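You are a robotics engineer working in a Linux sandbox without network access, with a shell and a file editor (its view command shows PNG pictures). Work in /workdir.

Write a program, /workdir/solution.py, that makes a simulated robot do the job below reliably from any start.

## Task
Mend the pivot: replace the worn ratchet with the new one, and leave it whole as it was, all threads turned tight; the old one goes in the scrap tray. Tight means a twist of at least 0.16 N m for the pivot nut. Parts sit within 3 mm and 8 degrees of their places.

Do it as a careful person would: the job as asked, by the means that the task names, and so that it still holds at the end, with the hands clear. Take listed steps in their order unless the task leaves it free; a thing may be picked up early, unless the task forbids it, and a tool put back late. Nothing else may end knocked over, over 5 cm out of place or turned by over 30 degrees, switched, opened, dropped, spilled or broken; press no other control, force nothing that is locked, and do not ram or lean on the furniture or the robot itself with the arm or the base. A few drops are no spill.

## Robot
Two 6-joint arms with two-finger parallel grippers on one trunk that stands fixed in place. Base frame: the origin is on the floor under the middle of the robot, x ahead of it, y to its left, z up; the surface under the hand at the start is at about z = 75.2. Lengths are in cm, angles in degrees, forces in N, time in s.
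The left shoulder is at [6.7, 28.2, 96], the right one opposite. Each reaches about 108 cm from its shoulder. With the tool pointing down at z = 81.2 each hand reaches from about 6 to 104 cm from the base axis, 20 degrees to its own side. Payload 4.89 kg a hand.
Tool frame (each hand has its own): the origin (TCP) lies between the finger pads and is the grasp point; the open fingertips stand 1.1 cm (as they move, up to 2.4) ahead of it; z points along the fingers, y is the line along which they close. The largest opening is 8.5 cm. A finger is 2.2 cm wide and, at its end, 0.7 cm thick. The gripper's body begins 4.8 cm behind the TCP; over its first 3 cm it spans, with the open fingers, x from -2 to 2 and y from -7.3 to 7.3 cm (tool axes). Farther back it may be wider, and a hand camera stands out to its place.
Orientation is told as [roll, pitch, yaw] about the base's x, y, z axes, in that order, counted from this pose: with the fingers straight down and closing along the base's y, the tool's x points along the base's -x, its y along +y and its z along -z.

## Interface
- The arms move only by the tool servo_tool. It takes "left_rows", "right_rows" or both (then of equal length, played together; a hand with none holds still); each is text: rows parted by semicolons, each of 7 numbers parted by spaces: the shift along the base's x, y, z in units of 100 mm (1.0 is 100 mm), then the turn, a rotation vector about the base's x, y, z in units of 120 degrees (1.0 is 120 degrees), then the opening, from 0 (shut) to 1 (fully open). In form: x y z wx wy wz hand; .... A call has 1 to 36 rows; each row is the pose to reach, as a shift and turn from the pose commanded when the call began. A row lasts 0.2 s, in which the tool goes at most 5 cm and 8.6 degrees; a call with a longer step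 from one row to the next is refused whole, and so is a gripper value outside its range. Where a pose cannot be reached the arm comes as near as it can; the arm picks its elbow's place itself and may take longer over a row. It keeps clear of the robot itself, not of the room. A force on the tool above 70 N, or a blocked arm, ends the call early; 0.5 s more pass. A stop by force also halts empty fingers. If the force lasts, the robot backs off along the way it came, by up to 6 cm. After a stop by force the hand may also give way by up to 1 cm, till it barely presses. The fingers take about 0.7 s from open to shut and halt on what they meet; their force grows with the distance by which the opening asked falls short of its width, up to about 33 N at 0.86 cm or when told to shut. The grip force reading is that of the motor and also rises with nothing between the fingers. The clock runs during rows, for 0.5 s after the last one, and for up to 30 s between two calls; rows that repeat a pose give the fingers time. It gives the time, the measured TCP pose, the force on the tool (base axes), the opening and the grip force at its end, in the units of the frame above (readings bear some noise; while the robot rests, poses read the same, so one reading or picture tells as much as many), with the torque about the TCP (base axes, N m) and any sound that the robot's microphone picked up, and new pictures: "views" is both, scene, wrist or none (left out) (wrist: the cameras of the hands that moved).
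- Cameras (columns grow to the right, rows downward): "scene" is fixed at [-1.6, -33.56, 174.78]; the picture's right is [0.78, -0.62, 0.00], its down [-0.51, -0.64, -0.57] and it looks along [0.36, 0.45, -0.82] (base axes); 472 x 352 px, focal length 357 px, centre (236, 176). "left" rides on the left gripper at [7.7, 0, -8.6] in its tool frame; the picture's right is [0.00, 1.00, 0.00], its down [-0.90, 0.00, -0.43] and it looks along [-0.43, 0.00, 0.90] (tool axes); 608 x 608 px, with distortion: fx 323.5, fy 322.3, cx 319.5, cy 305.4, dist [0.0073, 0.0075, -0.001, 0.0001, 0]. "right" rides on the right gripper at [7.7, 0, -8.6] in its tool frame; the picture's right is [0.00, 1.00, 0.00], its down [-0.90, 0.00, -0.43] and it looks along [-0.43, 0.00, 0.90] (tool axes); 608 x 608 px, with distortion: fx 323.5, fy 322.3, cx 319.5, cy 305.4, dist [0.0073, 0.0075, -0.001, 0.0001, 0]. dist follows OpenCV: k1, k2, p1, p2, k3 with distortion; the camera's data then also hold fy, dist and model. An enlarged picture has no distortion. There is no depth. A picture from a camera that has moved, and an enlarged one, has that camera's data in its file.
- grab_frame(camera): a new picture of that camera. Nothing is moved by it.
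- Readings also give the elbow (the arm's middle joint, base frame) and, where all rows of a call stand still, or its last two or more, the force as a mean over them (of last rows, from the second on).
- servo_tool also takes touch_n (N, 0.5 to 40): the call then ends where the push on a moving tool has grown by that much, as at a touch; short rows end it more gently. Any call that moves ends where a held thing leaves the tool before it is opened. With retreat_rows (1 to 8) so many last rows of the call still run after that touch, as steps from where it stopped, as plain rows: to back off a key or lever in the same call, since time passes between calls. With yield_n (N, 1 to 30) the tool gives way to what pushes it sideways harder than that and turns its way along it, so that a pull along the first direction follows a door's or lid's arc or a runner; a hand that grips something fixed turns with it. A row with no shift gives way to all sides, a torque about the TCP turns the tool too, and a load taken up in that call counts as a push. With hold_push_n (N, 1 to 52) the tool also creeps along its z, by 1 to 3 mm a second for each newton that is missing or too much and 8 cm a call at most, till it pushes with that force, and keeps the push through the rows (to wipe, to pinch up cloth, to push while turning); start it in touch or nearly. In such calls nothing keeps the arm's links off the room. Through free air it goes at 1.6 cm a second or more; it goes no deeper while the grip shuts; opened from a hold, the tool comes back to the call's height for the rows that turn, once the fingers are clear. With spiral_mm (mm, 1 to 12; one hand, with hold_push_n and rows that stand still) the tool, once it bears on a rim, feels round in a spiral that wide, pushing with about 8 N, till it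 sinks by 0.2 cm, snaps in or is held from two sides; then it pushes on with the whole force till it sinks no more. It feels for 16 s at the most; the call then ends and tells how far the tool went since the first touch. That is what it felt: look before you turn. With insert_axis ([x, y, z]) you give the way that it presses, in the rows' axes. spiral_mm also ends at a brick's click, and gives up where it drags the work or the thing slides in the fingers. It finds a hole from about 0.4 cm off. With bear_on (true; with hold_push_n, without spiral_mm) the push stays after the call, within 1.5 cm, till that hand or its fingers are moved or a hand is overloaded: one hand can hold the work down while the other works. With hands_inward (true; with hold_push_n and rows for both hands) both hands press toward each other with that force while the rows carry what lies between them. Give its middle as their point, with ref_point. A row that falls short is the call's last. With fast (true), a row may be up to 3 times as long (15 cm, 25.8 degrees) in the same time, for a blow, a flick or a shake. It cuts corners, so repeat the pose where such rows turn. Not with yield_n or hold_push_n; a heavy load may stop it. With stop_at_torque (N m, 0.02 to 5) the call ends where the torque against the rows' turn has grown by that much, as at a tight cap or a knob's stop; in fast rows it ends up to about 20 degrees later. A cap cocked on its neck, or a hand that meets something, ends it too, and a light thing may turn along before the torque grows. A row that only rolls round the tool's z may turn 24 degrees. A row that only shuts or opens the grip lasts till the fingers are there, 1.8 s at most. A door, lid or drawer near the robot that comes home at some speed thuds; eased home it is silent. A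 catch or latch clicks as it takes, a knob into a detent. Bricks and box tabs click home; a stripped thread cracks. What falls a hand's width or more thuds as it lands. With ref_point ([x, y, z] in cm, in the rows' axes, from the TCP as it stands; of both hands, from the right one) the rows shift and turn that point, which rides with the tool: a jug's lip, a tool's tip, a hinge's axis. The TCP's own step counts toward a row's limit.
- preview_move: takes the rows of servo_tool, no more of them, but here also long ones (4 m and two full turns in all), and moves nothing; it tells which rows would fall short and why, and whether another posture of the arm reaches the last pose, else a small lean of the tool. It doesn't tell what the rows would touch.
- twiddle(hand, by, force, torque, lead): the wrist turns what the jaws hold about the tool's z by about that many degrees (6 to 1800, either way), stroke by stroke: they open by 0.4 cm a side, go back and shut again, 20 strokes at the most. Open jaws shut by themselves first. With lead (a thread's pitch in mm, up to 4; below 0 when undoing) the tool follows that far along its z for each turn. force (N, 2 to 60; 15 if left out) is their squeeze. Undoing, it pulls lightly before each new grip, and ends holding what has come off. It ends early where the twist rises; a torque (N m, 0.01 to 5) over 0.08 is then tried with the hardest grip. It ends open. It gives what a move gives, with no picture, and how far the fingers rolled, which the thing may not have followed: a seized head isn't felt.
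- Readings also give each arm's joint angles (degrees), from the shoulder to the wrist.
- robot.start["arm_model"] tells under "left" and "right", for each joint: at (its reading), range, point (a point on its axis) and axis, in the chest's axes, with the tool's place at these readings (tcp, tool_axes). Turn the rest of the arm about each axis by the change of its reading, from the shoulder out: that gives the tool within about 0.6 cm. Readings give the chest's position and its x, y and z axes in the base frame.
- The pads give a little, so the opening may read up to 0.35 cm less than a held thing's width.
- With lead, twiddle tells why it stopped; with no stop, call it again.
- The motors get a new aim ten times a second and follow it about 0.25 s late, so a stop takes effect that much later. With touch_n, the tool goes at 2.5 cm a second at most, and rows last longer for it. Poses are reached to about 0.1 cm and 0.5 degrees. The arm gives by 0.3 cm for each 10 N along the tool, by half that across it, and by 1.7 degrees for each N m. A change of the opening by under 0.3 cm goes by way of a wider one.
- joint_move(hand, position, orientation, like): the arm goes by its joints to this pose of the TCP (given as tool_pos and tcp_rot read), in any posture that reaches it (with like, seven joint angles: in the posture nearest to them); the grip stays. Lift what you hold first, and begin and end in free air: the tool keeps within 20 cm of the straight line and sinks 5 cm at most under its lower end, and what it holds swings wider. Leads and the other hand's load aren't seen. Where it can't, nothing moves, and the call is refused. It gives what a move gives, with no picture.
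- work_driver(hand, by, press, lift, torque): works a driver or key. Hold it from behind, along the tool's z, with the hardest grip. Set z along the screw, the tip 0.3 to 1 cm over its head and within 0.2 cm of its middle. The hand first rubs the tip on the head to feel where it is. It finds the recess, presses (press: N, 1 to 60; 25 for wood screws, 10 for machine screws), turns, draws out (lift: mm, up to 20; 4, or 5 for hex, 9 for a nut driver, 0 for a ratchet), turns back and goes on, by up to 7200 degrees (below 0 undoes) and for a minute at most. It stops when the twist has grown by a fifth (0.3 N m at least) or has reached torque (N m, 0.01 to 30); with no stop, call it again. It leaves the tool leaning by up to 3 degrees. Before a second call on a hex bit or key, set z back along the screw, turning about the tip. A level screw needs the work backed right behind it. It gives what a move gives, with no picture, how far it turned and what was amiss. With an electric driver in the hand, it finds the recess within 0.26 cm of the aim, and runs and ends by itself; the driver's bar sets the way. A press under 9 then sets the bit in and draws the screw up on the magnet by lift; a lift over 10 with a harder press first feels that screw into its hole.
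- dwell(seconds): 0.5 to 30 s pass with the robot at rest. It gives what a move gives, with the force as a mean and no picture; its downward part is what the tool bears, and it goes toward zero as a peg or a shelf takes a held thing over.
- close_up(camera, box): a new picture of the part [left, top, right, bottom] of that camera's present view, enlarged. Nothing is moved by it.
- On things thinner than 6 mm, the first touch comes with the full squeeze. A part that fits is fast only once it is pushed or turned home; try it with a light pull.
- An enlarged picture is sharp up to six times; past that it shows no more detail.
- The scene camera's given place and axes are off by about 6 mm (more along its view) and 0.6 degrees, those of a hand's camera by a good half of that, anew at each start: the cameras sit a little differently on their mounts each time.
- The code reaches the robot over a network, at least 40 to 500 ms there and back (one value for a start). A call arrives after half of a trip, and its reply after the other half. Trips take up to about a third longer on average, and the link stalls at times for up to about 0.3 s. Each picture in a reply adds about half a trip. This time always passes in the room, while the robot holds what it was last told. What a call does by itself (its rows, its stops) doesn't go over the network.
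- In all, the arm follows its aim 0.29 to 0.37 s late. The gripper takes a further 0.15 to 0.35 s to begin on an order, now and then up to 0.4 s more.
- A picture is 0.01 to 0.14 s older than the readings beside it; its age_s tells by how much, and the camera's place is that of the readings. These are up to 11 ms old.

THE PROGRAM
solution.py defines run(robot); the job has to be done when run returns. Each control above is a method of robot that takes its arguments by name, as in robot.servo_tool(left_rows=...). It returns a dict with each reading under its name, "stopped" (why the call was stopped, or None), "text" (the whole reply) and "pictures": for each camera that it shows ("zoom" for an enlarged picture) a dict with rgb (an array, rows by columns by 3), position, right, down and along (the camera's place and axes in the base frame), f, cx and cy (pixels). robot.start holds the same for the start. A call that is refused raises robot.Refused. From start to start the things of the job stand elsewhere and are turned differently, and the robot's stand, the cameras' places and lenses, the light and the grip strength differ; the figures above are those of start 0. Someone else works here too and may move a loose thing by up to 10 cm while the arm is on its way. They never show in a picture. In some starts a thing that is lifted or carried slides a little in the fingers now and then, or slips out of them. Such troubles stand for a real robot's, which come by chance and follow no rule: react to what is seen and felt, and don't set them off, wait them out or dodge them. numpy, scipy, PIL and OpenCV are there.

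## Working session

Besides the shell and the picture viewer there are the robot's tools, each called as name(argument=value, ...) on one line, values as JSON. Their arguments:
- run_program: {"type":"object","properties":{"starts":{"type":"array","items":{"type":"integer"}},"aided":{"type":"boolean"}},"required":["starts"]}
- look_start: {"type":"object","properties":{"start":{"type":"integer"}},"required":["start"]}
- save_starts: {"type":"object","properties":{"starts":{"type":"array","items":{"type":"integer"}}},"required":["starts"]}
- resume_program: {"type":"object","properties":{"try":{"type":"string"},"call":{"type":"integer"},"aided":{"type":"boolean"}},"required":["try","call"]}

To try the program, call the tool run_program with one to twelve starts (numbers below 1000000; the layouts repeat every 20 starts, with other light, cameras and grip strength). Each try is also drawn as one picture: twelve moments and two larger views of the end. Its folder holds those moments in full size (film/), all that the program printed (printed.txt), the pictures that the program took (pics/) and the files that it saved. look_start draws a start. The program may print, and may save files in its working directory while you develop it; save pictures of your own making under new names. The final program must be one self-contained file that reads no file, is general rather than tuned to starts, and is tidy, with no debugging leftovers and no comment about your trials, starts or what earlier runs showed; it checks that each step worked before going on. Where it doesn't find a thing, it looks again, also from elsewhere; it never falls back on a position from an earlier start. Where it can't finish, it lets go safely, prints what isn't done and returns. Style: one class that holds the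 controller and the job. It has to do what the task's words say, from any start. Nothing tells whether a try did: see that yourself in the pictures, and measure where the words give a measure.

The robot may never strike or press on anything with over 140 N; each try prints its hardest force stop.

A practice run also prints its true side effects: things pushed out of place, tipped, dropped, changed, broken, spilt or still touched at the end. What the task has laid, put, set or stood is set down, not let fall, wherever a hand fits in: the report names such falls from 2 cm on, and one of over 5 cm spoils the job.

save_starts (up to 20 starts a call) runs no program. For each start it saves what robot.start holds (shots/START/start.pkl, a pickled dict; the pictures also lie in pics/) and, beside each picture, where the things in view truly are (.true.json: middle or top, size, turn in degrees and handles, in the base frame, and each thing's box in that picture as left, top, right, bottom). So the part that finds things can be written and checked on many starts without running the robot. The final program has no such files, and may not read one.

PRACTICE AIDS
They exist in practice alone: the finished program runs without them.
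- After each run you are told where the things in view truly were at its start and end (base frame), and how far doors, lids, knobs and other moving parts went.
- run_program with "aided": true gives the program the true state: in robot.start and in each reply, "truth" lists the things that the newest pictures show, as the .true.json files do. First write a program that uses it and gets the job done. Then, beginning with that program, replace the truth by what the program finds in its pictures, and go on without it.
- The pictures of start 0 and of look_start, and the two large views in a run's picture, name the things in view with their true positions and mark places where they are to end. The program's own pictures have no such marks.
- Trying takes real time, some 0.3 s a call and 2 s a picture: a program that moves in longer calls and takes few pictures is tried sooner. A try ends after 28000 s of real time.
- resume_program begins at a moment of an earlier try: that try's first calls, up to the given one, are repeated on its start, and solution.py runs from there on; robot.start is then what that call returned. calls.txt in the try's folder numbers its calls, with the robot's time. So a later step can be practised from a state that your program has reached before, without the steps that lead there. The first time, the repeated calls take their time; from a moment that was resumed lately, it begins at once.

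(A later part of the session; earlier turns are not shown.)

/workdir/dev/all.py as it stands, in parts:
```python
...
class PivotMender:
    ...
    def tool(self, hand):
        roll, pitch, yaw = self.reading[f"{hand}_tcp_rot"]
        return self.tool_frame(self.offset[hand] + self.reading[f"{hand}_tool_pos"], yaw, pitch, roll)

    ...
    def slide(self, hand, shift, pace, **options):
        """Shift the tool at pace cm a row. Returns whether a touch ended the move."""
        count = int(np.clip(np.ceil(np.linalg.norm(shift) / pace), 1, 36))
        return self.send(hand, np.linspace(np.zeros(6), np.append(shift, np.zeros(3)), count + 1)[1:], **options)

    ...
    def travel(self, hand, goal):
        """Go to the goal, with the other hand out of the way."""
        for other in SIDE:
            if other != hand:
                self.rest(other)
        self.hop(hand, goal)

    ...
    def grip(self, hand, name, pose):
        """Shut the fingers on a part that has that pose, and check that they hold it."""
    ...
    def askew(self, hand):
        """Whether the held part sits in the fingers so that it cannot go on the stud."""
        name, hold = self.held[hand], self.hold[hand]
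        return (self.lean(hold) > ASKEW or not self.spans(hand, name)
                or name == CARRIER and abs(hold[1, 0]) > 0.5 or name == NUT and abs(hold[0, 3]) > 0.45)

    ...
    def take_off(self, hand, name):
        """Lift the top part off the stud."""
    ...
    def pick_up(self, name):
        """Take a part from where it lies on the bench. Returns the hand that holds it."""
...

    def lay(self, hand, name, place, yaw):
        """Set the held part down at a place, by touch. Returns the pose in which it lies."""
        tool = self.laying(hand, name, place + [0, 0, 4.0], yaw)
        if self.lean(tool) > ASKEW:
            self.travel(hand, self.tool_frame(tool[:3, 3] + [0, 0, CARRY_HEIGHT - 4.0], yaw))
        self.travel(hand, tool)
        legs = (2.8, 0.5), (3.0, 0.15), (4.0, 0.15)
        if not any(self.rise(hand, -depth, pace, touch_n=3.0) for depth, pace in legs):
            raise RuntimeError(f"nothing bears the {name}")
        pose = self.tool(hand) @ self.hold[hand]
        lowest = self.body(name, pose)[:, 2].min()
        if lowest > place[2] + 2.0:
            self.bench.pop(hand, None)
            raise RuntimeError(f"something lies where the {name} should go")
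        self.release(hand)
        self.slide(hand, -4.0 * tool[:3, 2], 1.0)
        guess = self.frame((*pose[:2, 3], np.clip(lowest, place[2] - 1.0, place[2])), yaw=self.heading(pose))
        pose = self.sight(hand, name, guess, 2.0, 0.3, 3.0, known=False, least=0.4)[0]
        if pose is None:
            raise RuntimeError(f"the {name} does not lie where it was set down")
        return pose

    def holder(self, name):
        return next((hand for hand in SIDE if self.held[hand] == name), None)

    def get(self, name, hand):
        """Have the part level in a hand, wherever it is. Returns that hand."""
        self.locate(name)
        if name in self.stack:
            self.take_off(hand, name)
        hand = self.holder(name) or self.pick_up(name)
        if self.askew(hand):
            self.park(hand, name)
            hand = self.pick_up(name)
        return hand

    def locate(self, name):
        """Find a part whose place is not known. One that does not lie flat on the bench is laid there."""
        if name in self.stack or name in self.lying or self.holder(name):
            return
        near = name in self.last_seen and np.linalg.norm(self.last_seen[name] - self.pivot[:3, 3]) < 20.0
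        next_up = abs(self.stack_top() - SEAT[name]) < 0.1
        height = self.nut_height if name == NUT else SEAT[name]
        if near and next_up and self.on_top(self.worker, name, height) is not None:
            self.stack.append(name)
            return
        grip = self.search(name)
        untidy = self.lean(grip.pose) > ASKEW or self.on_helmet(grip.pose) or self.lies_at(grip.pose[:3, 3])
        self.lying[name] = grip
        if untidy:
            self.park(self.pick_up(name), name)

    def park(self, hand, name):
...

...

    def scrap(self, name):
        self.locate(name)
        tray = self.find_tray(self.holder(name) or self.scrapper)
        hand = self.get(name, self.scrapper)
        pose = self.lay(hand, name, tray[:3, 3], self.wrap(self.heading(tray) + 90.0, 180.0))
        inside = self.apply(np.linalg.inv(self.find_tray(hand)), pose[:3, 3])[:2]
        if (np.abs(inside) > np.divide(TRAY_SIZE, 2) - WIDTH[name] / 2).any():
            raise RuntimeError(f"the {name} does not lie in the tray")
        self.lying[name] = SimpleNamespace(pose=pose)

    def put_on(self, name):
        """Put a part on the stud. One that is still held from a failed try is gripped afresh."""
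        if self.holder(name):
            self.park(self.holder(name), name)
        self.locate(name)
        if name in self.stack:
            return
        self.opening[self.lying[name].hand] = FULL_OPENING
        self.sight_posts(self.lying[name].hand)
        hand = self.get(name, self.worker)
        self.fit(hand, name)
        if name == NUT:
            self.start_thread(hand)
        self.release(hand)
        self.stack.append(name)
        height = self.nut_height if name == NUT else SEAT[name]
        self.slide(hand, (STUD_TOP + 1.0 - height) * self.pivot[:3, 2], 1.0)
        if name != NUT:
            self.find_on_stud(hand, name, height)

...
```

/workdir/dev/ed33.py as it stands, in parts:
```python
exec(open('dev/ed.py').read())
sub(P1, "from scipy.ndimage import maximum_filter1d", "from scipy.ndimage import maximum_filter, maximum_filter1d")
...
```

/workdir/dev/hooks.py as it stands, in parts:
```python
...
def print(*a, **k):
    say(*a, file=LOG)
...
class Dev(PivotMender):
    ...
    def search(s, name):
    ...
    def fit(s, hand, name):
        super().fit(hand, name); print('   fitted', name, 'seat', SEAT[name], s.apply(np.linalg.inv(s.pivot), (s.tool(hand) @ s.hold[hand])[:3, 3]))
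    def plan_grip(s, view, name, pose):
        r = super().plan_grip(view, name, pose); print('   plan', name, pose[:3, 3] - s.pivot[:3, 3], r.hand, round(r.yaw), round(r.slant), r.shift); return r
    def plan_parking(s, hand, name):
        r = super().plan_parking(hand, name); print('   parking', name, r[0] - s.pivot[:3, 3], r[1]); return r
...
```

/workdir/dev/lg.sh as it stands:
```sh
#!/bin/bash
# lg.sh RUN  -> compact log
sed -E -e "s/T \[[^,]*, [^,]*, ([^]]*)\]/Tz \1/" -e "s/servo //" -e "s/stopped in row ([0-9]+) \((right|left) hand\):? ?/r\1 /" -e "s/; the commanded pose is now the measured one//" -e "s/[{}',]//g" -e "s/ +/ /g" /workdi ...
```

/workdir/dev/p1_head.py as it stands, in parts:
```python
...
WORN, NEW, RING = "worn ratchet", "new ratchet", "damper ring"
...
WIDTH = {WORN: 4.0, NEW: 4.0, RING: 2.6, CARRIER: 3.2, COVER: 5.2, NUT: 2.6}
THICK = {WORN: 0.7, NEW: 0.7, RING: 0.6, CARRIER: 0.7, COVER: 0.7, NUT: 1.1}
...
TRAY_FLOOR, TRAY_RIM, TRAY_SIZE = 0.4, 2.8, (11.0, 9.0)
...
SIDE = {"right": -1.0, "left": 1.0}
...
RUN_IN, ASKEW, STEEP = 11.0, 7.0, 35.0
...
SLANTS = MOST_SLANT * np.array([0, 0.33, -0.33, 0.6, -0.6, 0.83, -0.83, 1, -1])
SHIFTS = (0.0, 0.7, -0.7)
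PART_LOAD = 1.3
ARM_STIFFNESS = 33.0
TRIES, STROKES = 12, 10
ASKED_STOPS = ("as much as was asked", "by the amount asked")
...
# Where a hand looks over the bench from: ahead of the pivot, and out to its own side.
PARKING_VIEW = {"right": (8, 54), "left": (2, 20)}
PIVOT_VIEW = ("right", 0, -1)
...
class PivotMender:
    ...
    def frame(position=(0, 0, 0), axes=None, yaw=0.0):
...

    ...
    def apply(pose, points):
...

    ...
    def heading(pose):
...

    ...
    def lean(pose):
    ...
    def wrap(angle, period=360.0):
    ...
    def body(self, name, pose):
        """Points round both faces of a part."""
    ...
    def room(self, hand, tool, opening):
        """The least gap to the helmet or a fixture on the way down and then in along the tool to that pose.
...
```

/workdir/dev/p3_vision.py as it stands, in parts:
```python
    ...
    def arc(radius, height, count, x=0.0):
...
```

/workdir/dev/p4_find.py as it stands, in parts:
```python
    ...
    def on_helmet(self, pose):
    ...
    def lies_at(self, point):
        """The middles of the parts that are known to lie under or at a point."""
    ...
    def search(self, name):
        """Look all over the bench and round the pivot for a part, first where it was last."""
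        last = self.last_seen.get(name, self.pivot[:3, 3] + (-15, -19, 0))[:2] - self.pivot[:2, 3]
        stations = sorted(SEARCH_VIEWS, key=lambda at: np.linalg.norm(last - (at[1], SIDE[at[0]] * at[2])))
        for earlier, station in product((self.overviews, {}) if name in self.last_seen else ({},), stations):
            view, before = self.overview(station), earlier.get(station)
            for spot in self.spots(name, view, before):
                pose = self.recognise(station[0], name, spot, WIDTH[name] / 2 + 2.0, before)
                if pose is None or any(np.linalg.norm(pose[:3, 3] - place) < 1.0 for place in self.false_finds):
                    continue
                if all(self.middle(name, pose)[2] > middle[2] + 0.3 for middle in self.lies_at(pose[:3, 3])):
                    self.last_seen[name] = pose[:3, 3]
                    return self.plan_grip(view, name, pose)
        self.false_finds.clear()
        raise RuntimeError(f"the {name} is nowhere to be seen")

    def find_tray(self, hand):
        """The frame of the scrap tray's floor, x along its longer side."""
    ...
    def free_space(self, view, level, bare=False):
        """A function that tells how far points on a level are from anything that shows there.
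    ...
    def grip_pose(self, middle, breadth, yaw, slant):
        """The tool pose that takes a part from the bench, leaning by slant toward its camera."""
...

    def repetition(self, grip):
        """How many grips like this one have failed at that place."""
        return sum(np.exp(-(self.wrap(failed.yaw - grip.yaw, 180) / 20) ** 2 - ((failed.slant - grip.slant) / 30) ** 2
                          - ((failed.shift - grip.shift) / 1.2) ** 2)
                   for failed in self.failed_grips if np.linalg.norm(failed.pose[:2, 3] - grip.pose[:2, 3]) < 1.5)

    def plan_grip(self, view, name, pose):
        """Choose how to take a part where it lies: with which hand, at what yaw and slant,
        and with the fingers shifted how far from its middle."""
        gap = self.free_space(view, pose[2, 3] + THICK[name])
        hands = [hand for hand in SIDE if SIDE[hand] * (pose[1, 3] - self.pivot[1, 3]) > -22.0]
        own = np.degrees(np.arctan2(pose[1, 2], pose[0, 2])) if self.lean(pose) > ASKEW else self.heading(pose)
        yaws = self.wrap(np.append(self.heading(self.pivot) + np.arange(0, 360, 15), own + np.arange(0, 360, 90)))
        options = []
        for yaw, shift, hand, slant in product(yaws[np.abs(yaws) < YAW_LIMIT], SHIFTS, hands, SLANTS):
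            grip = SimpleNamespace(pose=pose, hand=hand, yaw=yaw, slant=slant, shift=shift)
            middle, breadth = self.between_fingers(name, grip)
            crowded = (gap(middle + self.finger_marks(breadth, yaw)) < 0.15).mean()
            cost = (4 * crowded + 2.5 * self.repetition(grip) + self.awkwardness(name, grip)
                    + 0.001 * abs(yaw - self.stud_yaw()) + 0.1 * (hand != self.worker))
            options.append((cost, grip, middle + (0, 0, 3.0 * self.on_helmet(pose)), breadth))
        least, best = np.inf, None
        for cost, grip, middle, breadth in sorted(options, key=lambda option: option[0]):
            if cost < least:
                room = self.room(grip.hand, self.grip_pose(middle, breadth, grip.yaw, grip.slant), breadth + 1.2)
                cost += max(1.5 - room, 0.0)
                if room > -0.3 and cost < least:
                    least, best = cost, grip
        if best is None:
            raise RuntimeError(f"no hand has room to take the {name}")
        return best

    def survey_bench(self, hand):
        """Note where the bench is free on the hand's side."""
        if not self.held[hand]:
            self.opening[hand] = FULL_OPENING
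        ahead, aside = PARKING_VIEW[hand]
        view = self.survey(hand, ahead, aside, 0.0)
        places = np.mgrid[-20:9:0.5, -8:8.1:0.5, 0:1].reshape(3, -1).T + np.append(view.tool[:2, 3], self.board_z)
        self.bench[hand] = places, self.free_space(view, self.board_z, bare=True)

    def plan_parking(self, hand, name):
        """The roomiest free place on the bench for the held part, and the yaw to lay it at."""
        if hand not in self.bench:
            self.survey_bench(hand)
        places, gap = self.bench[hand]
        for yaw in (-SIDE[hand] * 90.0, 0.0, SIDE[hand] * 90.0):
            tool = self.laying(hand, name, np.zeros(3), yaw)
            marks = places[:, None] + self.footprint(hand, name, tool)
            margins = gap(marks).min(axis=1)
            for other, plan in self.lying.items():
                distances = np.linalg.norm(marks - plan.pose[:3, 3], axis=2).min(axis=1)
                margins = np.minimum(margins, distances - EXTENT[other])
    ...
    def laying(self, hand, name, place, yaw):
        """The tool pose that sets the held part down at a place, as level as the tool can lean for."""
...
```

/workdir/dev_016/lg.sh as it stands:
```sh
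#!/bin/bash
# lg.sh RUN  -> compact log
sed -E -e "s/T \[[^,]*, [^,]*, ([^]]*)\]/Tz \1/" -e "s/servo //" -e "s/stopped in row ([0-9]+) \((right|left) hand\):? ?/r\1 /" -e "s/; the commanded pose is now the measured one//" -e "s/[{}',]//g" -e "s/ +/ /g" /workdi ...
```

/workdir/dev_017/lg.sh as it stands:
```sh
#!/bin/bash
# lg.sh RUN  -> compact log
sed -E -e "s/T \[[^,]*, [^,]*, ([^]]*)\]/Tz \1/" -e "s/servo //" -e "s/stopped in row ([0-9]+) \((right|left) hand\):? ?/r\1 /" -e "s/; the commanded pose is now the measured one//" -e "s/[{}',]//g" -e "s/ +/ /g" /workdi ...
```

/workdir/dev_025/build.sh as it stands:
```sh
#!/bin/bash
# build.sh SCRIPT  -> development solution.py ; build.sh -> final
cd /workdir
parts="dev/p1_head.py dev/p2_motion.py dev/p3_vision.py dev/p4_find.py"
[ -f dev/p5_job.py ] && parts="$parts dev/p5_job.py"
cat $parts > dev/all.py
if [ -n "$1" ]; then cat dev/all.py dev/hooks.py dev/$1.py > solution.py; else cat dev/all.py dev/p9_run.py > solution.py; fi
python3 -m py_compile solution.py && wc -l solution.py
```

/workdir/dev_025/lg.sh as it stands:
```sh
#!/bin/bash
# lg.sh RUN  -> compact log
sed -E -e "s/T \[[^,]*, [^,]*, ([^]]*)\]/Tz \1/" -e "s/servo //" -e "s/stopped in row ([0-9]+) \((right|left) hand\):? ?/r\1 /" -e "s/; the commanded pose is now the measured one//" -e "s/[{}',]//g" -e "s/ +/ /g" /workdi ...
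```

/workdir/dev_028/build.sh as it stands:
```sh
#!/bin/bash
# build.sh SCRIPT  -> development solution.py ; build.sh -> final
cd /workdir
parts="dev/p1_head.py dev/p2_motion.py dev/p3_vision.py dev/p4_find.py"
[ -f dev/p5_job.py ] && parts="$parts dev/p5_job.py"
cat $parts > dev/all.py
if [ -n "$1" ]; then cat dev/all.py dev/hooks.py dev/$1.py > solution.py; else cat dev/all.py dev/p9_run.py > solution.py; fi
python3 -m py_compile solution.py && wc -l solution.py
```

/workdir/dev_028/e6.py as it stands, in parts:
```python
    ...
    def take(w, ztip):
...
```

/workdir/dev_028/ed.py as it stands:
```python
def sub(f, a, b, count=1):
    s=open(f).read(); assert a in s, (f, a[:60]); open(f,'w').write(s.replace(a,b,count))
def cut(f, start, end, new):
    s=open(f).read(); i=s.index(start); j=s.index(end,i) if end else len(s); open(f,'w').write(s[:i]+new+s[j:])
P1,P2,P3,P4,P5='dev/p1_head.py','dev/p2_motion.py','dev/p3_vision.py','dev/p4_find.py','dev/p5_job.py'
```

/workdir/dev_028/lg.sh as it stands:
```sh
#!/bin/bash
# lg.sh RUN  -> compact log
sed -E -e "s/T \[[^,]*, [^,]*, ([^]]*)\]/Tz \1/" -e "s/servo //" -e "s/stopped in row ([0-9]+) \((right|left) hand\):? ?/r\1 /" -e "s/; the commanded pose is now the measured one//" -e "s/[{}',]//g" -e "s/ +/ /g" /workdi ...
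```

View /workdir/v/a.png

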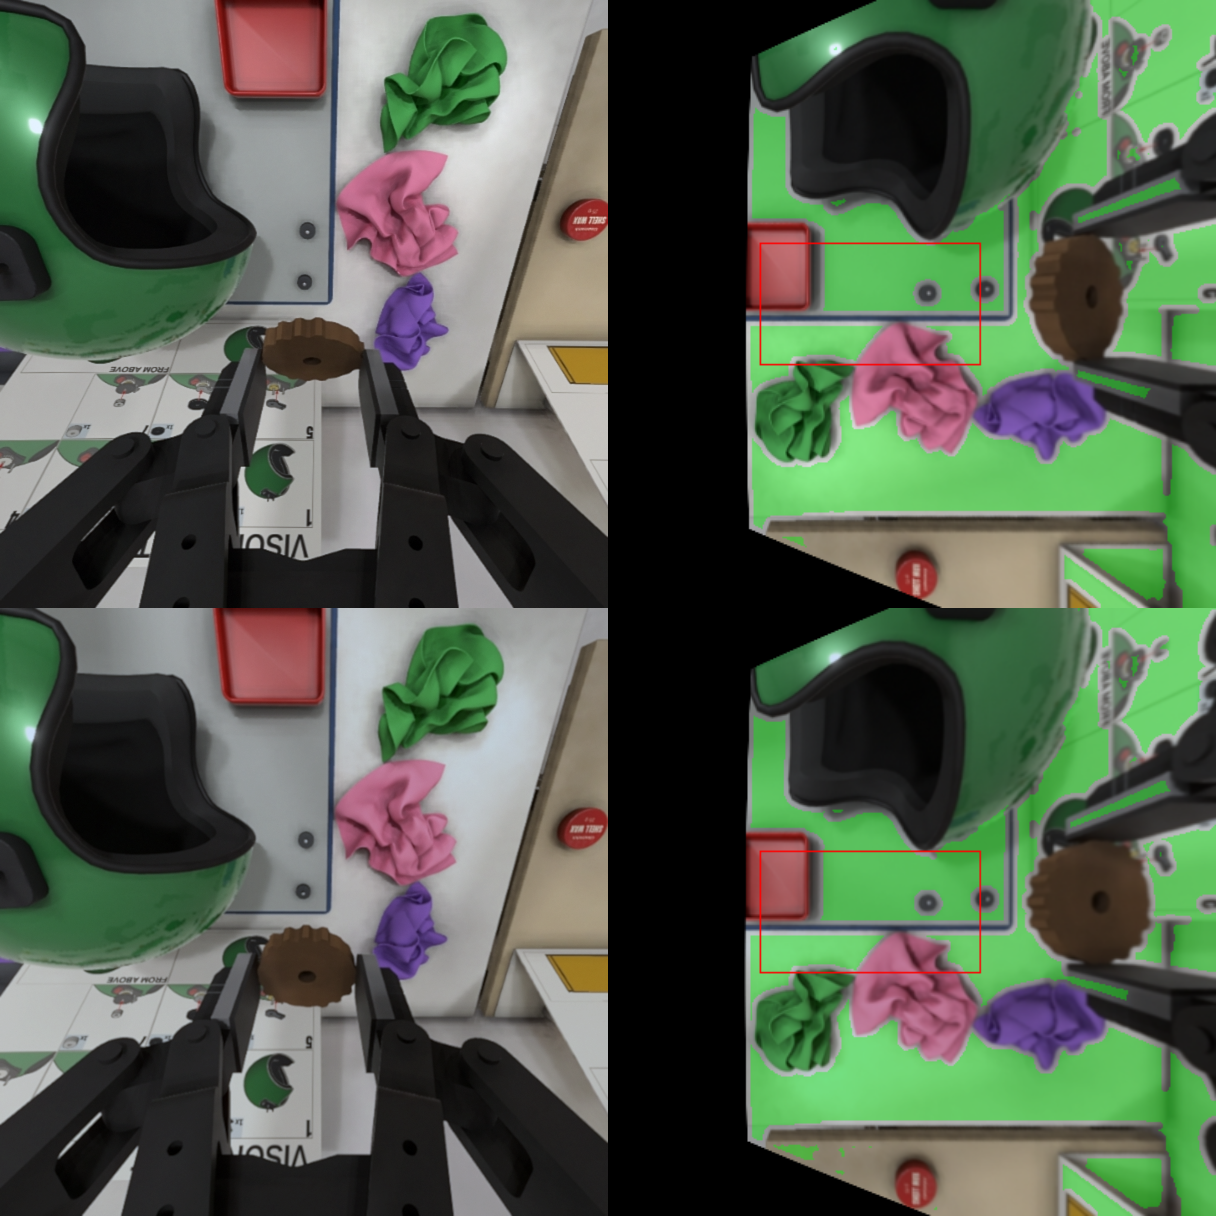

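```bash
cd /workdir; mkdir -p dev_030; cp dev/p*.py dev/hooks.py dev_030/; cat > dev/ed34.py <<'E'
exec(open('dev/ed.py').read())
sub(P1,'"left": (2, 20)}','"left": (8, 42)}')
sub(P1,'PART_LOAD = 1.3\n','PART_LOAD = 1.3\nDRAG_LENGTH = 3.5\n')
sub(P4,'''        """Look all over the bench and round the pivot for a part, first where it was last."""''',
'''        """Look all over the bench and round the pivot for a part, first where it was last.
        Returns the view that shows it, and its pose."""''')
sub(P4,"return self.plan_grip(view, name, pose)\n        self.false_finds","return view, pose\n        self.false_finds")
cut(P4,'    def repetition(self, grip):','    def plan_grip(','''    def failures_at(self, pose):
        return [grip for grip in self.failed_grips if np.linalg.norm(grip.pose[:2, 3] - pose[:2, 3]) < 1.5]

    def repetition(self, grip):
        """How many grips like this one have failed at that place."""
        return sum(np.exp(-(self.wrap(failed.yaw - grip.yaw, 180) / 20) ** 2 - ((failed.slant - grip.slant) / 30) ** 2
                          - ((failed.shift - grip.shift) / 1.2) ** 2) for failed in self.failures_at(grip.pose))

    def hands_for(self, name, pose):
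        """The hands that reach a part, the one that it is meant for first."""
        hands = sorted(SIDE, key=lambda hand: hand != (self.scrapper if name == WORN else self.worker))
        return [hand for hand in hands if SIDE[hand] * (pose[1, 3] - self.pivot[1, 3]) > -22.0]

''')
sub(P4,'''        hands = [hand for hand in SIDE if SIDE[hand] * (pose[1, 3] - self.pivot[1, 3]) > -22.0]
        own =''','''        hands = self.hands_for(name, pose)
        own =''')
sub(P4,'0.1 * (hand != self.worker))','0.1 * hands.index(hand))')
sub(P4,'''        if best is None:
            raise RuntimeError(f"no hand has room to take the {name}")
        return best
''','''        if best is None:
            self.failed_grips.append(options[0][1])
            raise RuntimeError(f"no hand has room to take the {name}")
        return best

    def plan_drag(self, view, name, pose):
        """Choose how to pull a part into the open. Returns the tool pose over it and the way, as a grip."""
        gap, middle = self.free_space(view, pose[2, 3] + THICK[name]), self.middle(name, pose)
        top = np.append(middle[:2], self.body(name, pose)[:, 2].max())
        outward = (middle - self.pivot[:3, 3]) * [1, 1, 0] / max(np.linalg.norm(middle[:2] - self.pivot[:2, 3]), 20.0)
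        reaches, hands, options = np.arange(1.0, DRAG_LENGTH + 2.0), self.hands_for(name, pose), []
        for way, hand, yaw, slant in product(self.arc(1.0, 0, 16)[1:], hands, np.arange(-90, 91, 30), SLANTS):
            drag = SimpleNamespace(pose=pose, hand=hand, yaw=yaw, slant=slant, shift=0.0, way=way)
            drag.tool = self.grip_pose(top + 0.2 * WIDTH[name] * way, 0.0, yaw, slant)
            openness = np.minimum(gap(middle + np.outer(WIDTH[name] / 2 + reaches, way)) / reaches, 1.0).mean()
            tried = sum(max(way @ getattr(failed, "way", -way), 0.0) ** 2 for failed in self.failures_at(pose))
            cost = (0.5 * tried - 2.0 * openness - 0.4 * way @ outward + 0.6 * way @ drag.tool[:3, 2]
                    + 0.2 * abs(way @ drag.tool[:3, 1]) + 0.008 * abs(slant) + 0.1 * hands.index(hand))
            options.append((cost, drag))
        for cost, drag in sorted(options, key=lambda option: option[0]):
            if all(self.room(drag.hand, self.frame(far * drag.way) @ drag.tool, 0.0) > 0.3 for far in (0, DRAG_LENGTH)):
                return drag
        raise RuntimeError(f"no hand has room to reach the {name}")
''')
sub(P5,'''    def lay(self, hand, name, place, yaw):''','''    def drag(self, name, plan):
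        """Press the shut fingertips on a part and pull it along the bench."""
        hand = plan.hand
        self.failed_grips.append(plan)
        self.opening[hand] = 0.0
        for back in (RUN_IN, 1.0):
            self.travel(hand, plan.tool @ self.frame((0, 0, -back)))
        if self.slide(hand, (2.0 + WIDTH[name] / 2) * plan.tool[:3, 2], 0.2, touch_n=3.0):
            self.slide(hand, DRAG_LENGTH * plan.way, 0.25, hold_push_n=5.0)
        self.slide(hand, -2.0 * plan.tool[:3, 2], 1.0)

    def lay(self, hand, name, place, yaw):''')
cut(P5,'    def get(self, name, hand):','    def locate(','''    def take(self, name, hand):
        """Have the part in a hand, wherever it is. Returns that hand."""
        if name in self.stack:
            self.take_off(hand, name)
        return self.holder(name) or self.pick_up(name)

''')
sub(P5,'''        grip = self.search(name)
        untidy = self.lean(grip.pose) > ASKEW or self.on_helmet(grip.pose) or self.lies_at(grip.pose[:3, 3])
        self.lying[name] = grip
        if untidy:
''','''        view, pose = self.search(name)
        if len(self.failures_at(pose)) % 3 == 2 and not self.on_helmet(pose):
            self.drag(name, self.plan_drag(view, name, pose))
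            view, pose = self.search(name)
        untidy = self.lean(pose) > ASKEW or self.on_helmet(pose) or self.lies_at(pose[:3, 3])
        self.lying[name] = self.plan_grip(view, name, pose)
        if untidy and name != WORN:
''')
cut(P5,'    def scrap(self, name):','    def put_on(','''    def scrap(self, name):
        self.locate(name)
        tray = self.find_tray(self.holder(name) or self.scrapper)
        hand, place = self.take(name, self.scrapper), tray[:3, 3]
        yaws = self.wrap(self.heading(tray) + 90.0, 180.0) + np.array([0, -SIDE[hand], SIDE[hand]]) * 90.0
        rooms = [min(self.room(hand, self.laying(hand, name, place, yaw), WIDTH[name] + 1.2), 1.0) for yaw in yaws]
        pose = self.lay(hand, name, place, yaws[np.argmax(rooms)])
        inside = self.apply(np.linalg.inv(self.find_tray(hand)), pose[:3, 3])[:2]
        if (np.abs(inside) > np.divide(TRAY_SIZE, 2) - WIDTH[name] / 2).any():
            raise RuntimeError(f"the {name} does not lie in the tray")
        self.lying[name] = SimpleNamespace(pose=pose)

''')
sub(P5,'''        hand = self.get(name, self.worker)
        self.fit(hand, name)
''','''        hand = self.pick_up(name)
        if self.askew(hand):
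            self.park(hand, name)
            hand = self.pick_up(name)
        self.fit(hand, name)
''')
sub('dev/hooks.py','''    def plan_parking(s,''','''    def plan_drag(s, view, name, pose):
        r = super().plan_drag(view, name, pose); print('   DRAG', name, pose[:3, 3] - s.pivot[:3, 3], r.hand, round(r.yaw), round(r.slant), r.way); return r
    def plan_parking(s,''')
E
python3 dev/ed34.py; dev/build.sh s8; cat dev/s7.py | head -30; grep -n "^#43[0-9]\|^#44[0-9]" runs/030_start8/log.txt | cut -c1-120 | head; ls runs/030_start8/state* runs/030_start2/state* runs/030_start4/state*; head -5 runs/030_start8/calls.txt | cut -c1-200; wc -l runs/030_start8/calls.txt; tail -1 runs/030_start8/printed.txt
```

```text
1782 solution.py
BUDGET = 120
def script(m):
    m.restore('019_start0/state042.pkl')
    hand = 'right'; name = NEW
    P = m.pivot[:3, 3]
    m.pick_up(name)
    pose = m.lay(hand, name, np.array([P[0] - 1.0, P[1] - 21.0, m.board_z]), 90.0)
    # blocked grip: closing toward the wall
    m.travel(hand, m.grip_pose(name, pose[:3, 3], -35.0, 0) @ m.frame((0, 0, -4.5)))
    print('came down', m.come_down(hand, name, m.grip_pose(name, pose[:3, 3], -35.0, 0)))
    m.rise(hand, -0.3, pace=0.1)
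    for _ in range(2):
        o = m.call('dwell', seconds=0.5); F = np.array(o['right_ft_force']); T = np.array(o['right_wrist_torque'])
        print('line of action', 100 * np.cross(F, T) / (F @ F), F, T)
    m.rise(hand, 2.0)
    for direction in ((0, 1, 0), (-0.7, -0.7, 0)):
        m.opening[hand] = 0.0
        top = m.apply(pose, (0, 0, 0.7))
        m.move(hand, m.aimed(top, (0, 0, m.tip(0) + 3.0), -35.0))
        m.rise(hand, -4.0, pace=0.15, touch_n=2.0)
        m.rise(hand, -0.12, pace=0.12)
        m.slide(hand, 2.0 * np.array(direction), 0.25)
        m.rise(hand, 5.0)
        m.set_fingers(hand, 6.0)
        pose = m.sight(hand, name, pose, 3.0, 0.4, 2.0, known=False)[0]
538:#430 t=1743 servo l [37.8, 13.72, 107.52] [0.5, -0.4, 33.4] F [-0.2, 0.1, -0.9] T [0.03, 0.06, 0.01] o 6.46 g 0.0   
541:#431 t=1744 servo l [38.28, 13.77, 111.98] [0.6, -0.4, 33.5] F [-0.1, 0.0, -0.1] T [-0.01, 0.01, 0.0] o 6.46 g 0.1  
542:#432 t=1747 servo l [36.36, 32.21, 120.06] [0.2, 0.0, 0.2] F [-0.3, 0.2, 0.3] T [-0.03, -0.03, -0.03] o 6.46 g 0.1  
543:#433 t=1750 servo r [47.8, 5.28, 111.66] [0.1, 0.3, 89.7] F [0.4, 0.3, -0.9] T [-0.01, 0.01, 0.03] o 7.08 g 0.1   
545:#435 t=1754 servo r [36.15, -31.95, 119.87] [0.1, 0.0, 0.0] F [-0.1, -0.1, -0.3] T [0.05, 0.02, -0.01] o 7.08 g 0.1 
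546:#436 t=1758 servo l [33.27, 23.28, 112.07] [0.1, 0.2, -90.2] F [-0.8, 0.2, -0.4] T [0.02, -0.02, 0.01] o 8.51 g 0.0 
549:#439 t=1761 servo l [44.15, 23.33, 112.04] [0.0, 0.1, -90.1] F [-1.1, 0.3, 0.7] T [0.01, 0.01, 0.03] o 8.51 g 0.0   
550:#441 t=1764 servo l [33.18, 23.03, 111.89] [0.2, 0.2, -90.1] F [0.2, 0.6, 0.6] T [-0.02, 0.04, 0.01] o 8.51 g 0.2   
558:#442 t=1770 servo l [34.11, 21.17, 112.02] [0.2, 0.1, 0.1] F [0.3, -0.9, 0.8] T [0.06, 0.0, 0.01] o 8.51 g 0.1   
559:#444 t=1774 servo l [39.02, 23.73, 111.98] [0.0, -29.9, -90.3] F [0.3, 0.3, -0.3] T [0.02, -0.01, 0.0] o 5.92 g 0.0 
runs/030_start2/state022.pkl
runs/030_start2/state040.pkl
runs/030_start2/state064.pkl
runs/030_start2/state070.pkl
runs/030_start2/state110.pkl
runs/030_start2/state126.pkl
runs/030_start2/state161.pkl
runs/030_start2/state178.pkl
runs/030_start2/state197.pkl
runs/030_start2/state219.pkl
runs/030_start4/state022.pkl
runs/030_start4/state040.pkl
runs/030_start4/state064.pkl
runs/030_start4/state070.pkl
runs/030_start4/state113.pkl
runs/030_start4/state129.pkl
runs/030_start4/state146.pkl
runs/030_start4/state161.pkl
runs/030_start8/state022.pkl
runs/030_start8/state040.pkl
runs/030_start8/state064.pkl
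runs/030_start8/state070.pkl
runs/030_start8/state116.pkl
runs/030_start8/state132.pkl
runs/030_start8/state404.pkl
runs/030_start8/state419.pkl
1 2.1 s servo_tool
2 4.3 s servo_tool
3 4.6 s grab_frame
4 5.0 s close_up
5 8.7 s servo_tool
612 runs/030_start8/calls.txt
real 3898.718864440918 clock 2261.7 calls 612
```

```bash
cd /workdir; grep -l "line of action" runs/*/log.txt; for f in $(grep -l "line of action" runs/*/log.txt); do dev/lg.sh $(basename $(dirname $f)) 170 | tail -28; done; echo; dev/lg.sh 030_start8 150 | awk '/^#142 /,/^#404 /' | grep -v -E '^#| see ' | head -70
```

```text
runs/023_start0/log.txt
#13 t=98 r [41.85 -16.68 78.07] [0.1 -0.1 90.2] F [-0.4 0.3 -0.1] Tz 0.0 o 4.88 g 0.1 
#14 t=100 r [41.95 -16.59 81.97] [0.0 -0.1 90.2] F [0.0 0.5 -0.4] Tz 0.01 o 4.88 g 0.0 
 see v[15] new ratchet: match 0.93 support 0.93 [ 41.833 -16.766 75.866] hd -0.9 tilt [-0.1 -0.2] (truth [41.9 -16.7 76.1] -89.0 0)
#16 t=103 r [41.87 -16.68 112.03] [0.0 -0.1 90.2] F [0.4 -1.0 0.0] Tz 0.02 o 4.88 g 0.1 
#17 t=107 r [41.88 -16.68 111.76] [0.1 0.3 -35.2] F [0.2 0.0 0.5] Tz -0.04 o 4.88 g 0.1 
#18 t=120 r [41.82 -16.68 82.61] [0.0 0.3 -35.1] F [0.1 0.6 -0.1] Tz -0.01 o 4.88 g 0.1 touch_n: 8.0 
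#19 t=121 r [41.84 -16.72 81.04] [-0.3 -0.1 -35.2] F [0.4 -0.6 1.4] Tz 0.03 o 5.1 g 0.9 touch_n: 8.0 STOP r4 touch 
came down False
#20 t=123 r [41.85 -16.72 81.0] [-0.5 -0.1 -35.3] F [-4.2 1.1 11.4] Tz -0.12 o 5.15 g 2.6 
#21 t=124 dwell r [41.86 -16.72 81.0] [-0.5 -0.1 -35.3] F [-4.1 0.6 10.3] Tz -0.16 o 5.2 g 2.4 seconds: 0.5 
line of action [-1.498 -3.123 -0.415] [-4.1 0.6 10.3] [-0.31 0.17 -0.16]
#22 t=125 dwell r [41.86 -16.72 81.0] [-0.5 -0.1 -35.3] F [-4.2 0.8 10.9] Tz -0.19 o 5.16 g 2.9 seconds: 0.5 
line of action [-1.224 -2.888 -0.26 ] [-4.2 0.8 10.9] [-0.29 0.14 -0.19]
#23 t=126 r [41.99 -16.65 82.64] [-0.1 0.0 -35.1] F [0.3 -0.6 0.9] Tz 0.01 o 5.07 g 0.1 
#24 t=128 r [41.92 -16.76 81.87] [0.3 0.0 -34.7] F [0.4 0.5 0.8] Tz 0.0 o 0.0 g 25.7 
#25 t=133 r [41.84 -16.76 78.87] [0.2 0.0 -34.7] F [-0.1 -0.3 0.8] Tz -0.05 o 0.0 g 26.1 touch_n: 2.0 STOP r23 touch 
#26 t=134 r [41.84 -16.76 78.87] [0.3 0.0 -34.7] F [-0.9 -0.1 3.2] Tz -0.01 o 0.0 g 26.2 
#27 t=136 r [41.84 -14.78 78.88] [0.7 -0.1 -34.1] F [-1.4 -7.5 4.4] Tz 0.37 o 0.0 g 25.8 
#28 t=137 r [41.89 -14.79 83.57] [0.3 0.2 -34.8] F [0.4 -3.1 -3.0] Tz -0.12 o 0.0 g 26.1 
#29 t=139 r [41.89 -14.84 83.65] [0.6 0.2 -35.3] F [1.1 -3.3 -1.0] Tz -0.14 o 6.0 g 0.0 
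 see v[30] new ratchet: match 0.94 support 0.91 [ 41.792 -16.776 75.863] hd -0.9 tilt [0. 0.1] (truth [41.9 -16.7 76.1] -89.0 0)
#31 t=141 r [41.92 -16.81 81.88] [0.2 -0.1 -35.2] F [0.1 -0.5 -0.6] Tz 0.01 o 0.02 g 26.0 
#32 t=146 r [41.82 -16.66 78.89] [0.2 0.0 -35.2] F [-0.2 0.2 0.3] Tz 0.01 o 0.02 g 25.9 touch_n: 2.0 STOP r23 touch 
#33 t=147 r [41.86 -16.7 78.89] [0.2 0.0 -35.2] F [-2.1 0.0 2.5] Tz 0.02 o 0.02 g 24.9 
#34 t=149 r [40.48 -17.95 78.87] [0.5 -0.1 -35.2] F [1.3 3.2 5.1] Tz -0.01 o 0.02 g 26.3 
#35 t=150 r [40.36 -18.05 83.71] [0.3 -0.1 -35.2] F [-0.4 0.2 -0.3] Tz 0.03 o 0.02 g 25.9 
#36 t=152 r [40.37 -18.04 83.71] [0.2 -0.1 -35.2] F [-0.6 -0.8 0.6] Tz 0.0 o 6.0 g 0.0 
 see v[37] new ratchet: match 0.93 support 0.92 [ 41.817 -16.79 75.855] hd -0.9 tilt [0.1 0.2] (truth [41.9 -16.7 76.1] -89.0 0)

DROP visor carrier from [ 8. -48. -17.]
Trying again: let go of the visor carrier on purpose.
 changes v54 v146 [[-3.0 -52.0] [14.0 -48.0] [11.0 -44.0] [-2.0 -44.0] [4.0 -41.0] [-11.0 -41.0]]
 guesses v147 ref 54 visor carrier at [ 11.4 -43.6 -26.7] 5 cpu 12.8 (truth array([ 12.2 -42.3 -27.8]) 0)
 guesses v151 ref 54 visor carrier at [ -1.8 -43.8 -26.7] 5 cpu 15.5 (truth array([ 12.2 -42.3 -27.8]) 0)
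 guesses v155 ref 54 visor carrier at [ 3.6 -41. -26.7] 3 cpu 19.7 (truth array([ 12.2 -42.3 -27.8]) 0)
 guesses v159 ref 54 visor carrier at [-11. -41.2 -26.7] 5 cpu 11.5 (truth array([ 12.2 -42.3 -27.8]) 0)
 guesses v163 ref 54 visor carrier at [ -3.4 -52.4 -26.7] 5 cpu 12.0 (truth array([ 12.2 -42.3 -27.8]) 0)
 guesses v167 ref 54 visor carrier at [ 13.6 -47.8 -26.7] 5 cpu 12.9 (truth array([ 12.2 -42.3 -27.8]) 0)
 changes v56 v172 [[-4.0 -52.0] [11.0 -43.0] [13.0 -48.0] [-1.0 -44.0] [-7.0 -41.0] [5.0 -41.0] [24.0 -77.0]]
 guesses v173 ref 56 visor carrier at [ 10.9 -43.3 -26.7] 5 cpu 13.4 (truth array([ 12.2 -42.3 -27.8]) 0)
 guesses v177 ref 56 visor carrier at [ -0.7 -43.9 -26.7] 3 cpu 13.9 (truth array([ 12.2 -42.3 -27.8]) 0)
 guesses v181 ref 56 visor carrier at [ -6.5 -41.1 -26.7] 1 cpu 12.4 (truth array([ 12.2 -42.3 -27.8]) 0)
 guesses v185 ref 56 visor carrier at [ 5.1 -41.1 -26.7] 4 cpu 14.1 (truth array([ 12.2 -42.3 -27.8]) 0)
 guesses v189 ref 56 visor carrier at [ 24.1 -77.1 -26.7] 5 cpu 14.6 (truth array([ 12.2 -42.3 -27.8]) 0)
 guesses v193 ref 56 visor carrier at [ -3.7 -51.9 -26.7] 5 cpu 21.9 (truth array([ 12.2 -42.3 -27.8]) 0)
 guesses v197 ref 56 visor carrier at [ 13.3 -47.5 -26.7] 5 cpu 18.8 (truth array([ 12.2 -42.3 -27.8]) 0)
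 changes v58 v202 [[-4.0 -52.0] [11.0 -43.0] [13.0 -47.0] [-8.0 -6.0] [-5.0 -41.0] [-1.0 -44.0] [-4.0 -6.0] [26.0 -6.0]]
 guesses v203 ref 58 visor carrier at [ 10.9 -42.9 -26.7] 5 cpu 14.3 (truth array([ 12.2 -42.3 -27.8]) 0)
 guesses v208 ref 58 visor carrier at [ -7.9 -5.9 -26.7] 0 cpu 12.9 (truth array([ 12.2 -42.3 -27.8]) 0)
 guesses v209 ref 58 visor carrier at [ -4.7 -40.9 -26.7] 0 cpu 13.8 (truth array([ 12.2 -42.3 -27.8]) 0)
 guesses v210 ref 58 visor carrier at [ -1.1 -44.3 -26.7] 4 cpu 13.4 (truth array([ 12.2 -42.3 -27.8]) 0)
 guesses v214 ref 58 visor carrier at [ -3.7 -5.5 -26.7] 0 cpu 11.6 (truth array([ 12.2 -42.3 -27.8]) 0)
 guesses v215 ref 58 visor carrier at [ 25.9 -5.9 -26.7] 0 cpu 16.4 (truth array([ 12.2 -42.3 -27.8]) 0)
 guesses v216 ref 58 visor carrier at [ -3.7 -51.5 -26.7] 5 cpu 16.6 (truth array([ 12.2 -42.3 -27.8]) 0)
 guesses v220 ref 58 visor carrier at [ 13.1 -46.9 -26.7] 5 cpu 18.8 (truth array([ 12.2 -42.3 -27.8]) 0)
 changes v60 v225 [[11.0 -43.0] [4.0 -43.0] [-7.0 -43.0]]
 guesses v226 ref 60 visor carrier at [ 11.1 -42.9 -26.7] 5 cpu 19.0 (truth array([ 12.2 -42.3 -27.8]) 0)
 guesses v230 ref 60 visor carrier at [ 4.3 -43.5 -26.7] 5 cpu 13.9 (truth array([ 12.2 -42.3 -27.8]) 0)
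 guesses v234 ref 60 visor carrier at [ -6.9 -43.5 -26.7] 5 cpu 14.6 (truth array([ 12.2 -42.3 -27.8]) 0)
 changes v64 v239 [[-43.0 -40.0] [-27.0 -38.0] [17.0 -4.0] [-3.0 -23.0] [-20.0 -41.0] [-43.0 -33.0] [13.0 -13.0] [-9.0 -7.0]]
 guesses v240 ref 64 visor carrier at [-27.1 -38. -26.7] 5 cpu 15.7 (truth array([ 12.2 -42.3 -27.8]) 0)
 guesses v244 ref 64 visor carrier at [ 4.5 -13.1 -9.1] 0 cpu 12.3 (truth array([ 12.2 -42.3 -27.8]) 0)
 guesses v245 ref 64 visor carrier at [ -2.7 -23.2 -26.7] 0 cpu 14.2 (truth array([ 12.2 -42.3 -27.8]) 0)
 guesses v246 ref 64 visor carrier at [-19.5 -40.8 -26.7] 5 cpu 14.1 (truth array([ 12.2 -42.3 -27.8]) 0)
 guesses v250 ref 64 visor carrier at [ 13.3 -12.6 -26.7] 1 cpu 14.3 (truth array([ 12.2 -42.3 -27.8]) 0)
 guesses v254 ref 64 visor carrier at [-10.6 -12.3 -14.1] 4 cpu 14.2 (truth array([ 12.2 -42.3 -27.8]) 0)
 changes v52 v259 [[0.0 5.0] [0.0 14.0] [26.0 -24.0] [-1.0 -16.0] [-19.0 -24.0] [-8.0 -15.0] [-9.0 14.0] [-9.0 6.0]]
 guesses v260 ref 52 visor carrier at [ 0. -0. 1.8] 4 cpu 12.4 (truth array([ 12.2 -42.3 -27.8]) 0)
 guesses v264 ref 52 visor carrier at [ 0.1 -0.9 0.7] 2 cpu 11.3 (truth array([ 12.2 -42.3 -27.8]) 0)
 guesses v268 ref 52 visor carrier at [-0. 4.2 0.1] 3 cpu 12.4 (truth array([ 12.2 -42.3 -27.8]) 0)
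 guesses v272 ref 52 visor carrier at [ 26.3 -24.1 -26.7] 5 cpu 13.5 (truth array([ 12.2 -42.3 -27.8]) 0)
 guesses v276 ref 52 visor carrier at [ -0.7 -12.7 -6.2] 0 cpu 15.6 (truth array([ 12.2 -42.3 -27.8]) 0)
 guesses v277 ref 52 visor carrier at [-19.1 -24.3 -26.7] 5 cpu 18.0 (truth array([ 12.2 -42.3 -27.8]) 0)
 guesses v281 ref 52 visor carrier at [ -5.1 -12.3 -6.2] 2 cpu 16.2 (truth array([ 12.2 -42.3 -27.8]) 0)
 guesses v286 ref 52 visor carrier at [-4.8 3.8 0.1] 5 cpu 22.3 (truth array([ 12.2 -42.3 -27.8]) 0)
 guesses v290 ref 52 visor carrier at [-4.9 -0.3 0.7] 5 cpu 16.4 (truth array([ 12.2 -42.3 -27.8]) 0)
 changes v62 v295 [[12.0 -16.0] [-17.0 -24.0] [-10.0 11.0] [3.0 -14.0] [-6.0 8.0] [9.0 -23.0] [-39.0 29.0] [-1.0 9.0]]
 guesses v296 ref 62 visor carrier at [ -1.8 -13.1 -7.2] 5 cpu 15.7 (truth array([ 12.2 -42.3 -27.8]) 0)
 guesses v300 ref 62 visor carrier at [-16.5 -23.8 -26.7] 5 cpu 17.2 (truth array([ 12.2 -42.3 -27.8]) 0)
 guesses v304 ref 62 visor carrier at [-13.7 2.8 -9.4] 5 cpu 15.0 (truth array([ 12.2 -42.3 -27.8]) 0)
 guesses v308 ref 62 visor carrier at [ -7.2 -12.4 -7.2] 4 cpu 13.6 (truth array([ 12.2 -42.3 -27.8]) 0)
 guesses v312 ref 62 visor carrier at [-13.7 -2.1 -1.7] 1 cpu 13.4 (truth array([ 12.2 -42.3 -27.8]) 0)
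 guesses v316 ref 62 visor carrier at [ 8.7 -23.4 -26.7] 5 cpu 15.8 (truth array([ 12.2 -42.3 -27.8]) 0)
 guesses v320 ref 62 visor carrier at [-11.6 -1.6 -1.3] 0 cpu 13.3 (truth array([ 12.2 -42.3 -27.8]) 0)
 changes v49 v323 [[-2.0 6.0] [9.0 16.0] [-8.0 7.0] [12.0 11.0] [6.0 2.0] [-1.0 -26.0] [-19.0 -22.0] [-16.0 -27.0]]
 guesses v324 ref 49 visor carrier at [-11.5 7.9 -3.9] 1 cpu 14.8 (truth array([ 12.2 -42.3 -27.8]) 0)
 guesses v328 ref 49 visor carrier at [-3.1 13.1 -8.4] 5 cpu 18.2 (truth array([ 12.2 -42.3 -27.8]) 0)
 guesses v332 ref 49 visor carrier at [-13.6 8.1 -8. ] 1 cpu 16.3 (truth array([ 12.2 -42.3 -27.8]) 0)
 guesses v336 ref 49 visor carrier at [-4.9 10.2 -3.9] 1 cpu 13.0 (truth array([ 12.2 -42.3 -27.8]) 0)
 guesses v340 ref 49 visor carrier at [-9. 6.2 -1.7] 5 cpu 15.0 (truth array([ 12.2 -42.3 -27.8]) 0)
 guesses v344 ref 49 visor carrier at [-11.4 -7.5 -3.5] 5 cpu 13.4 (truth array([ 12.2 -42.3 -27.8]) 0)
 guesses v348 ref 49 visor carrier at [-18.7 -22.3 -26.7] 0 cpu 16.0 (truth array([ 12.2 -42.3 -27.8]) 0)
 guesses v349 ref 49 visor carrier at [-15.7 -26.7 -26.7] 3 cpu 14.6 (truth array([ 12.2 -42.3 -27.8]) 0)
 changes v45 v354 [[-1.0 6.0] [-17.0 22.0] [12.0 22.0] [5.0 22.0]]
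 guesses v355 ref 45 visor carrier at [ 1. 13.8 -12.4] 5 cpu 14.8 (truth array([ 12.2 -42.3 -27.8]) 0)
 guesses v359 ref 45 visor carrier at [-16.8 21.5 -26.7] 0 cpu 12.2 (truth array([ 12.2 -42.3 -27.8]) 0)
 guesses v360 ref 45 visor carrier at [ 12. 21.9 -26.7] 0 cpu 12.2 (truth array([ 12.2 -42.3 -27.8]) 0)
 guesses v361 ref 45 visor carrier at [ 4.8 21.9 -26.7] 0 cpu 9.9 (truth array([ 12.2 -42.3 -27.8]) 0)
 changes v47 v363 [[14.0 -7.0] [-3.0 6.0] [-1.0 0.0] [-47.0 26.0] [-20.0 13.0] [-27.0 23.0] [12.0 34.0] [-24.0 17.0]]
```

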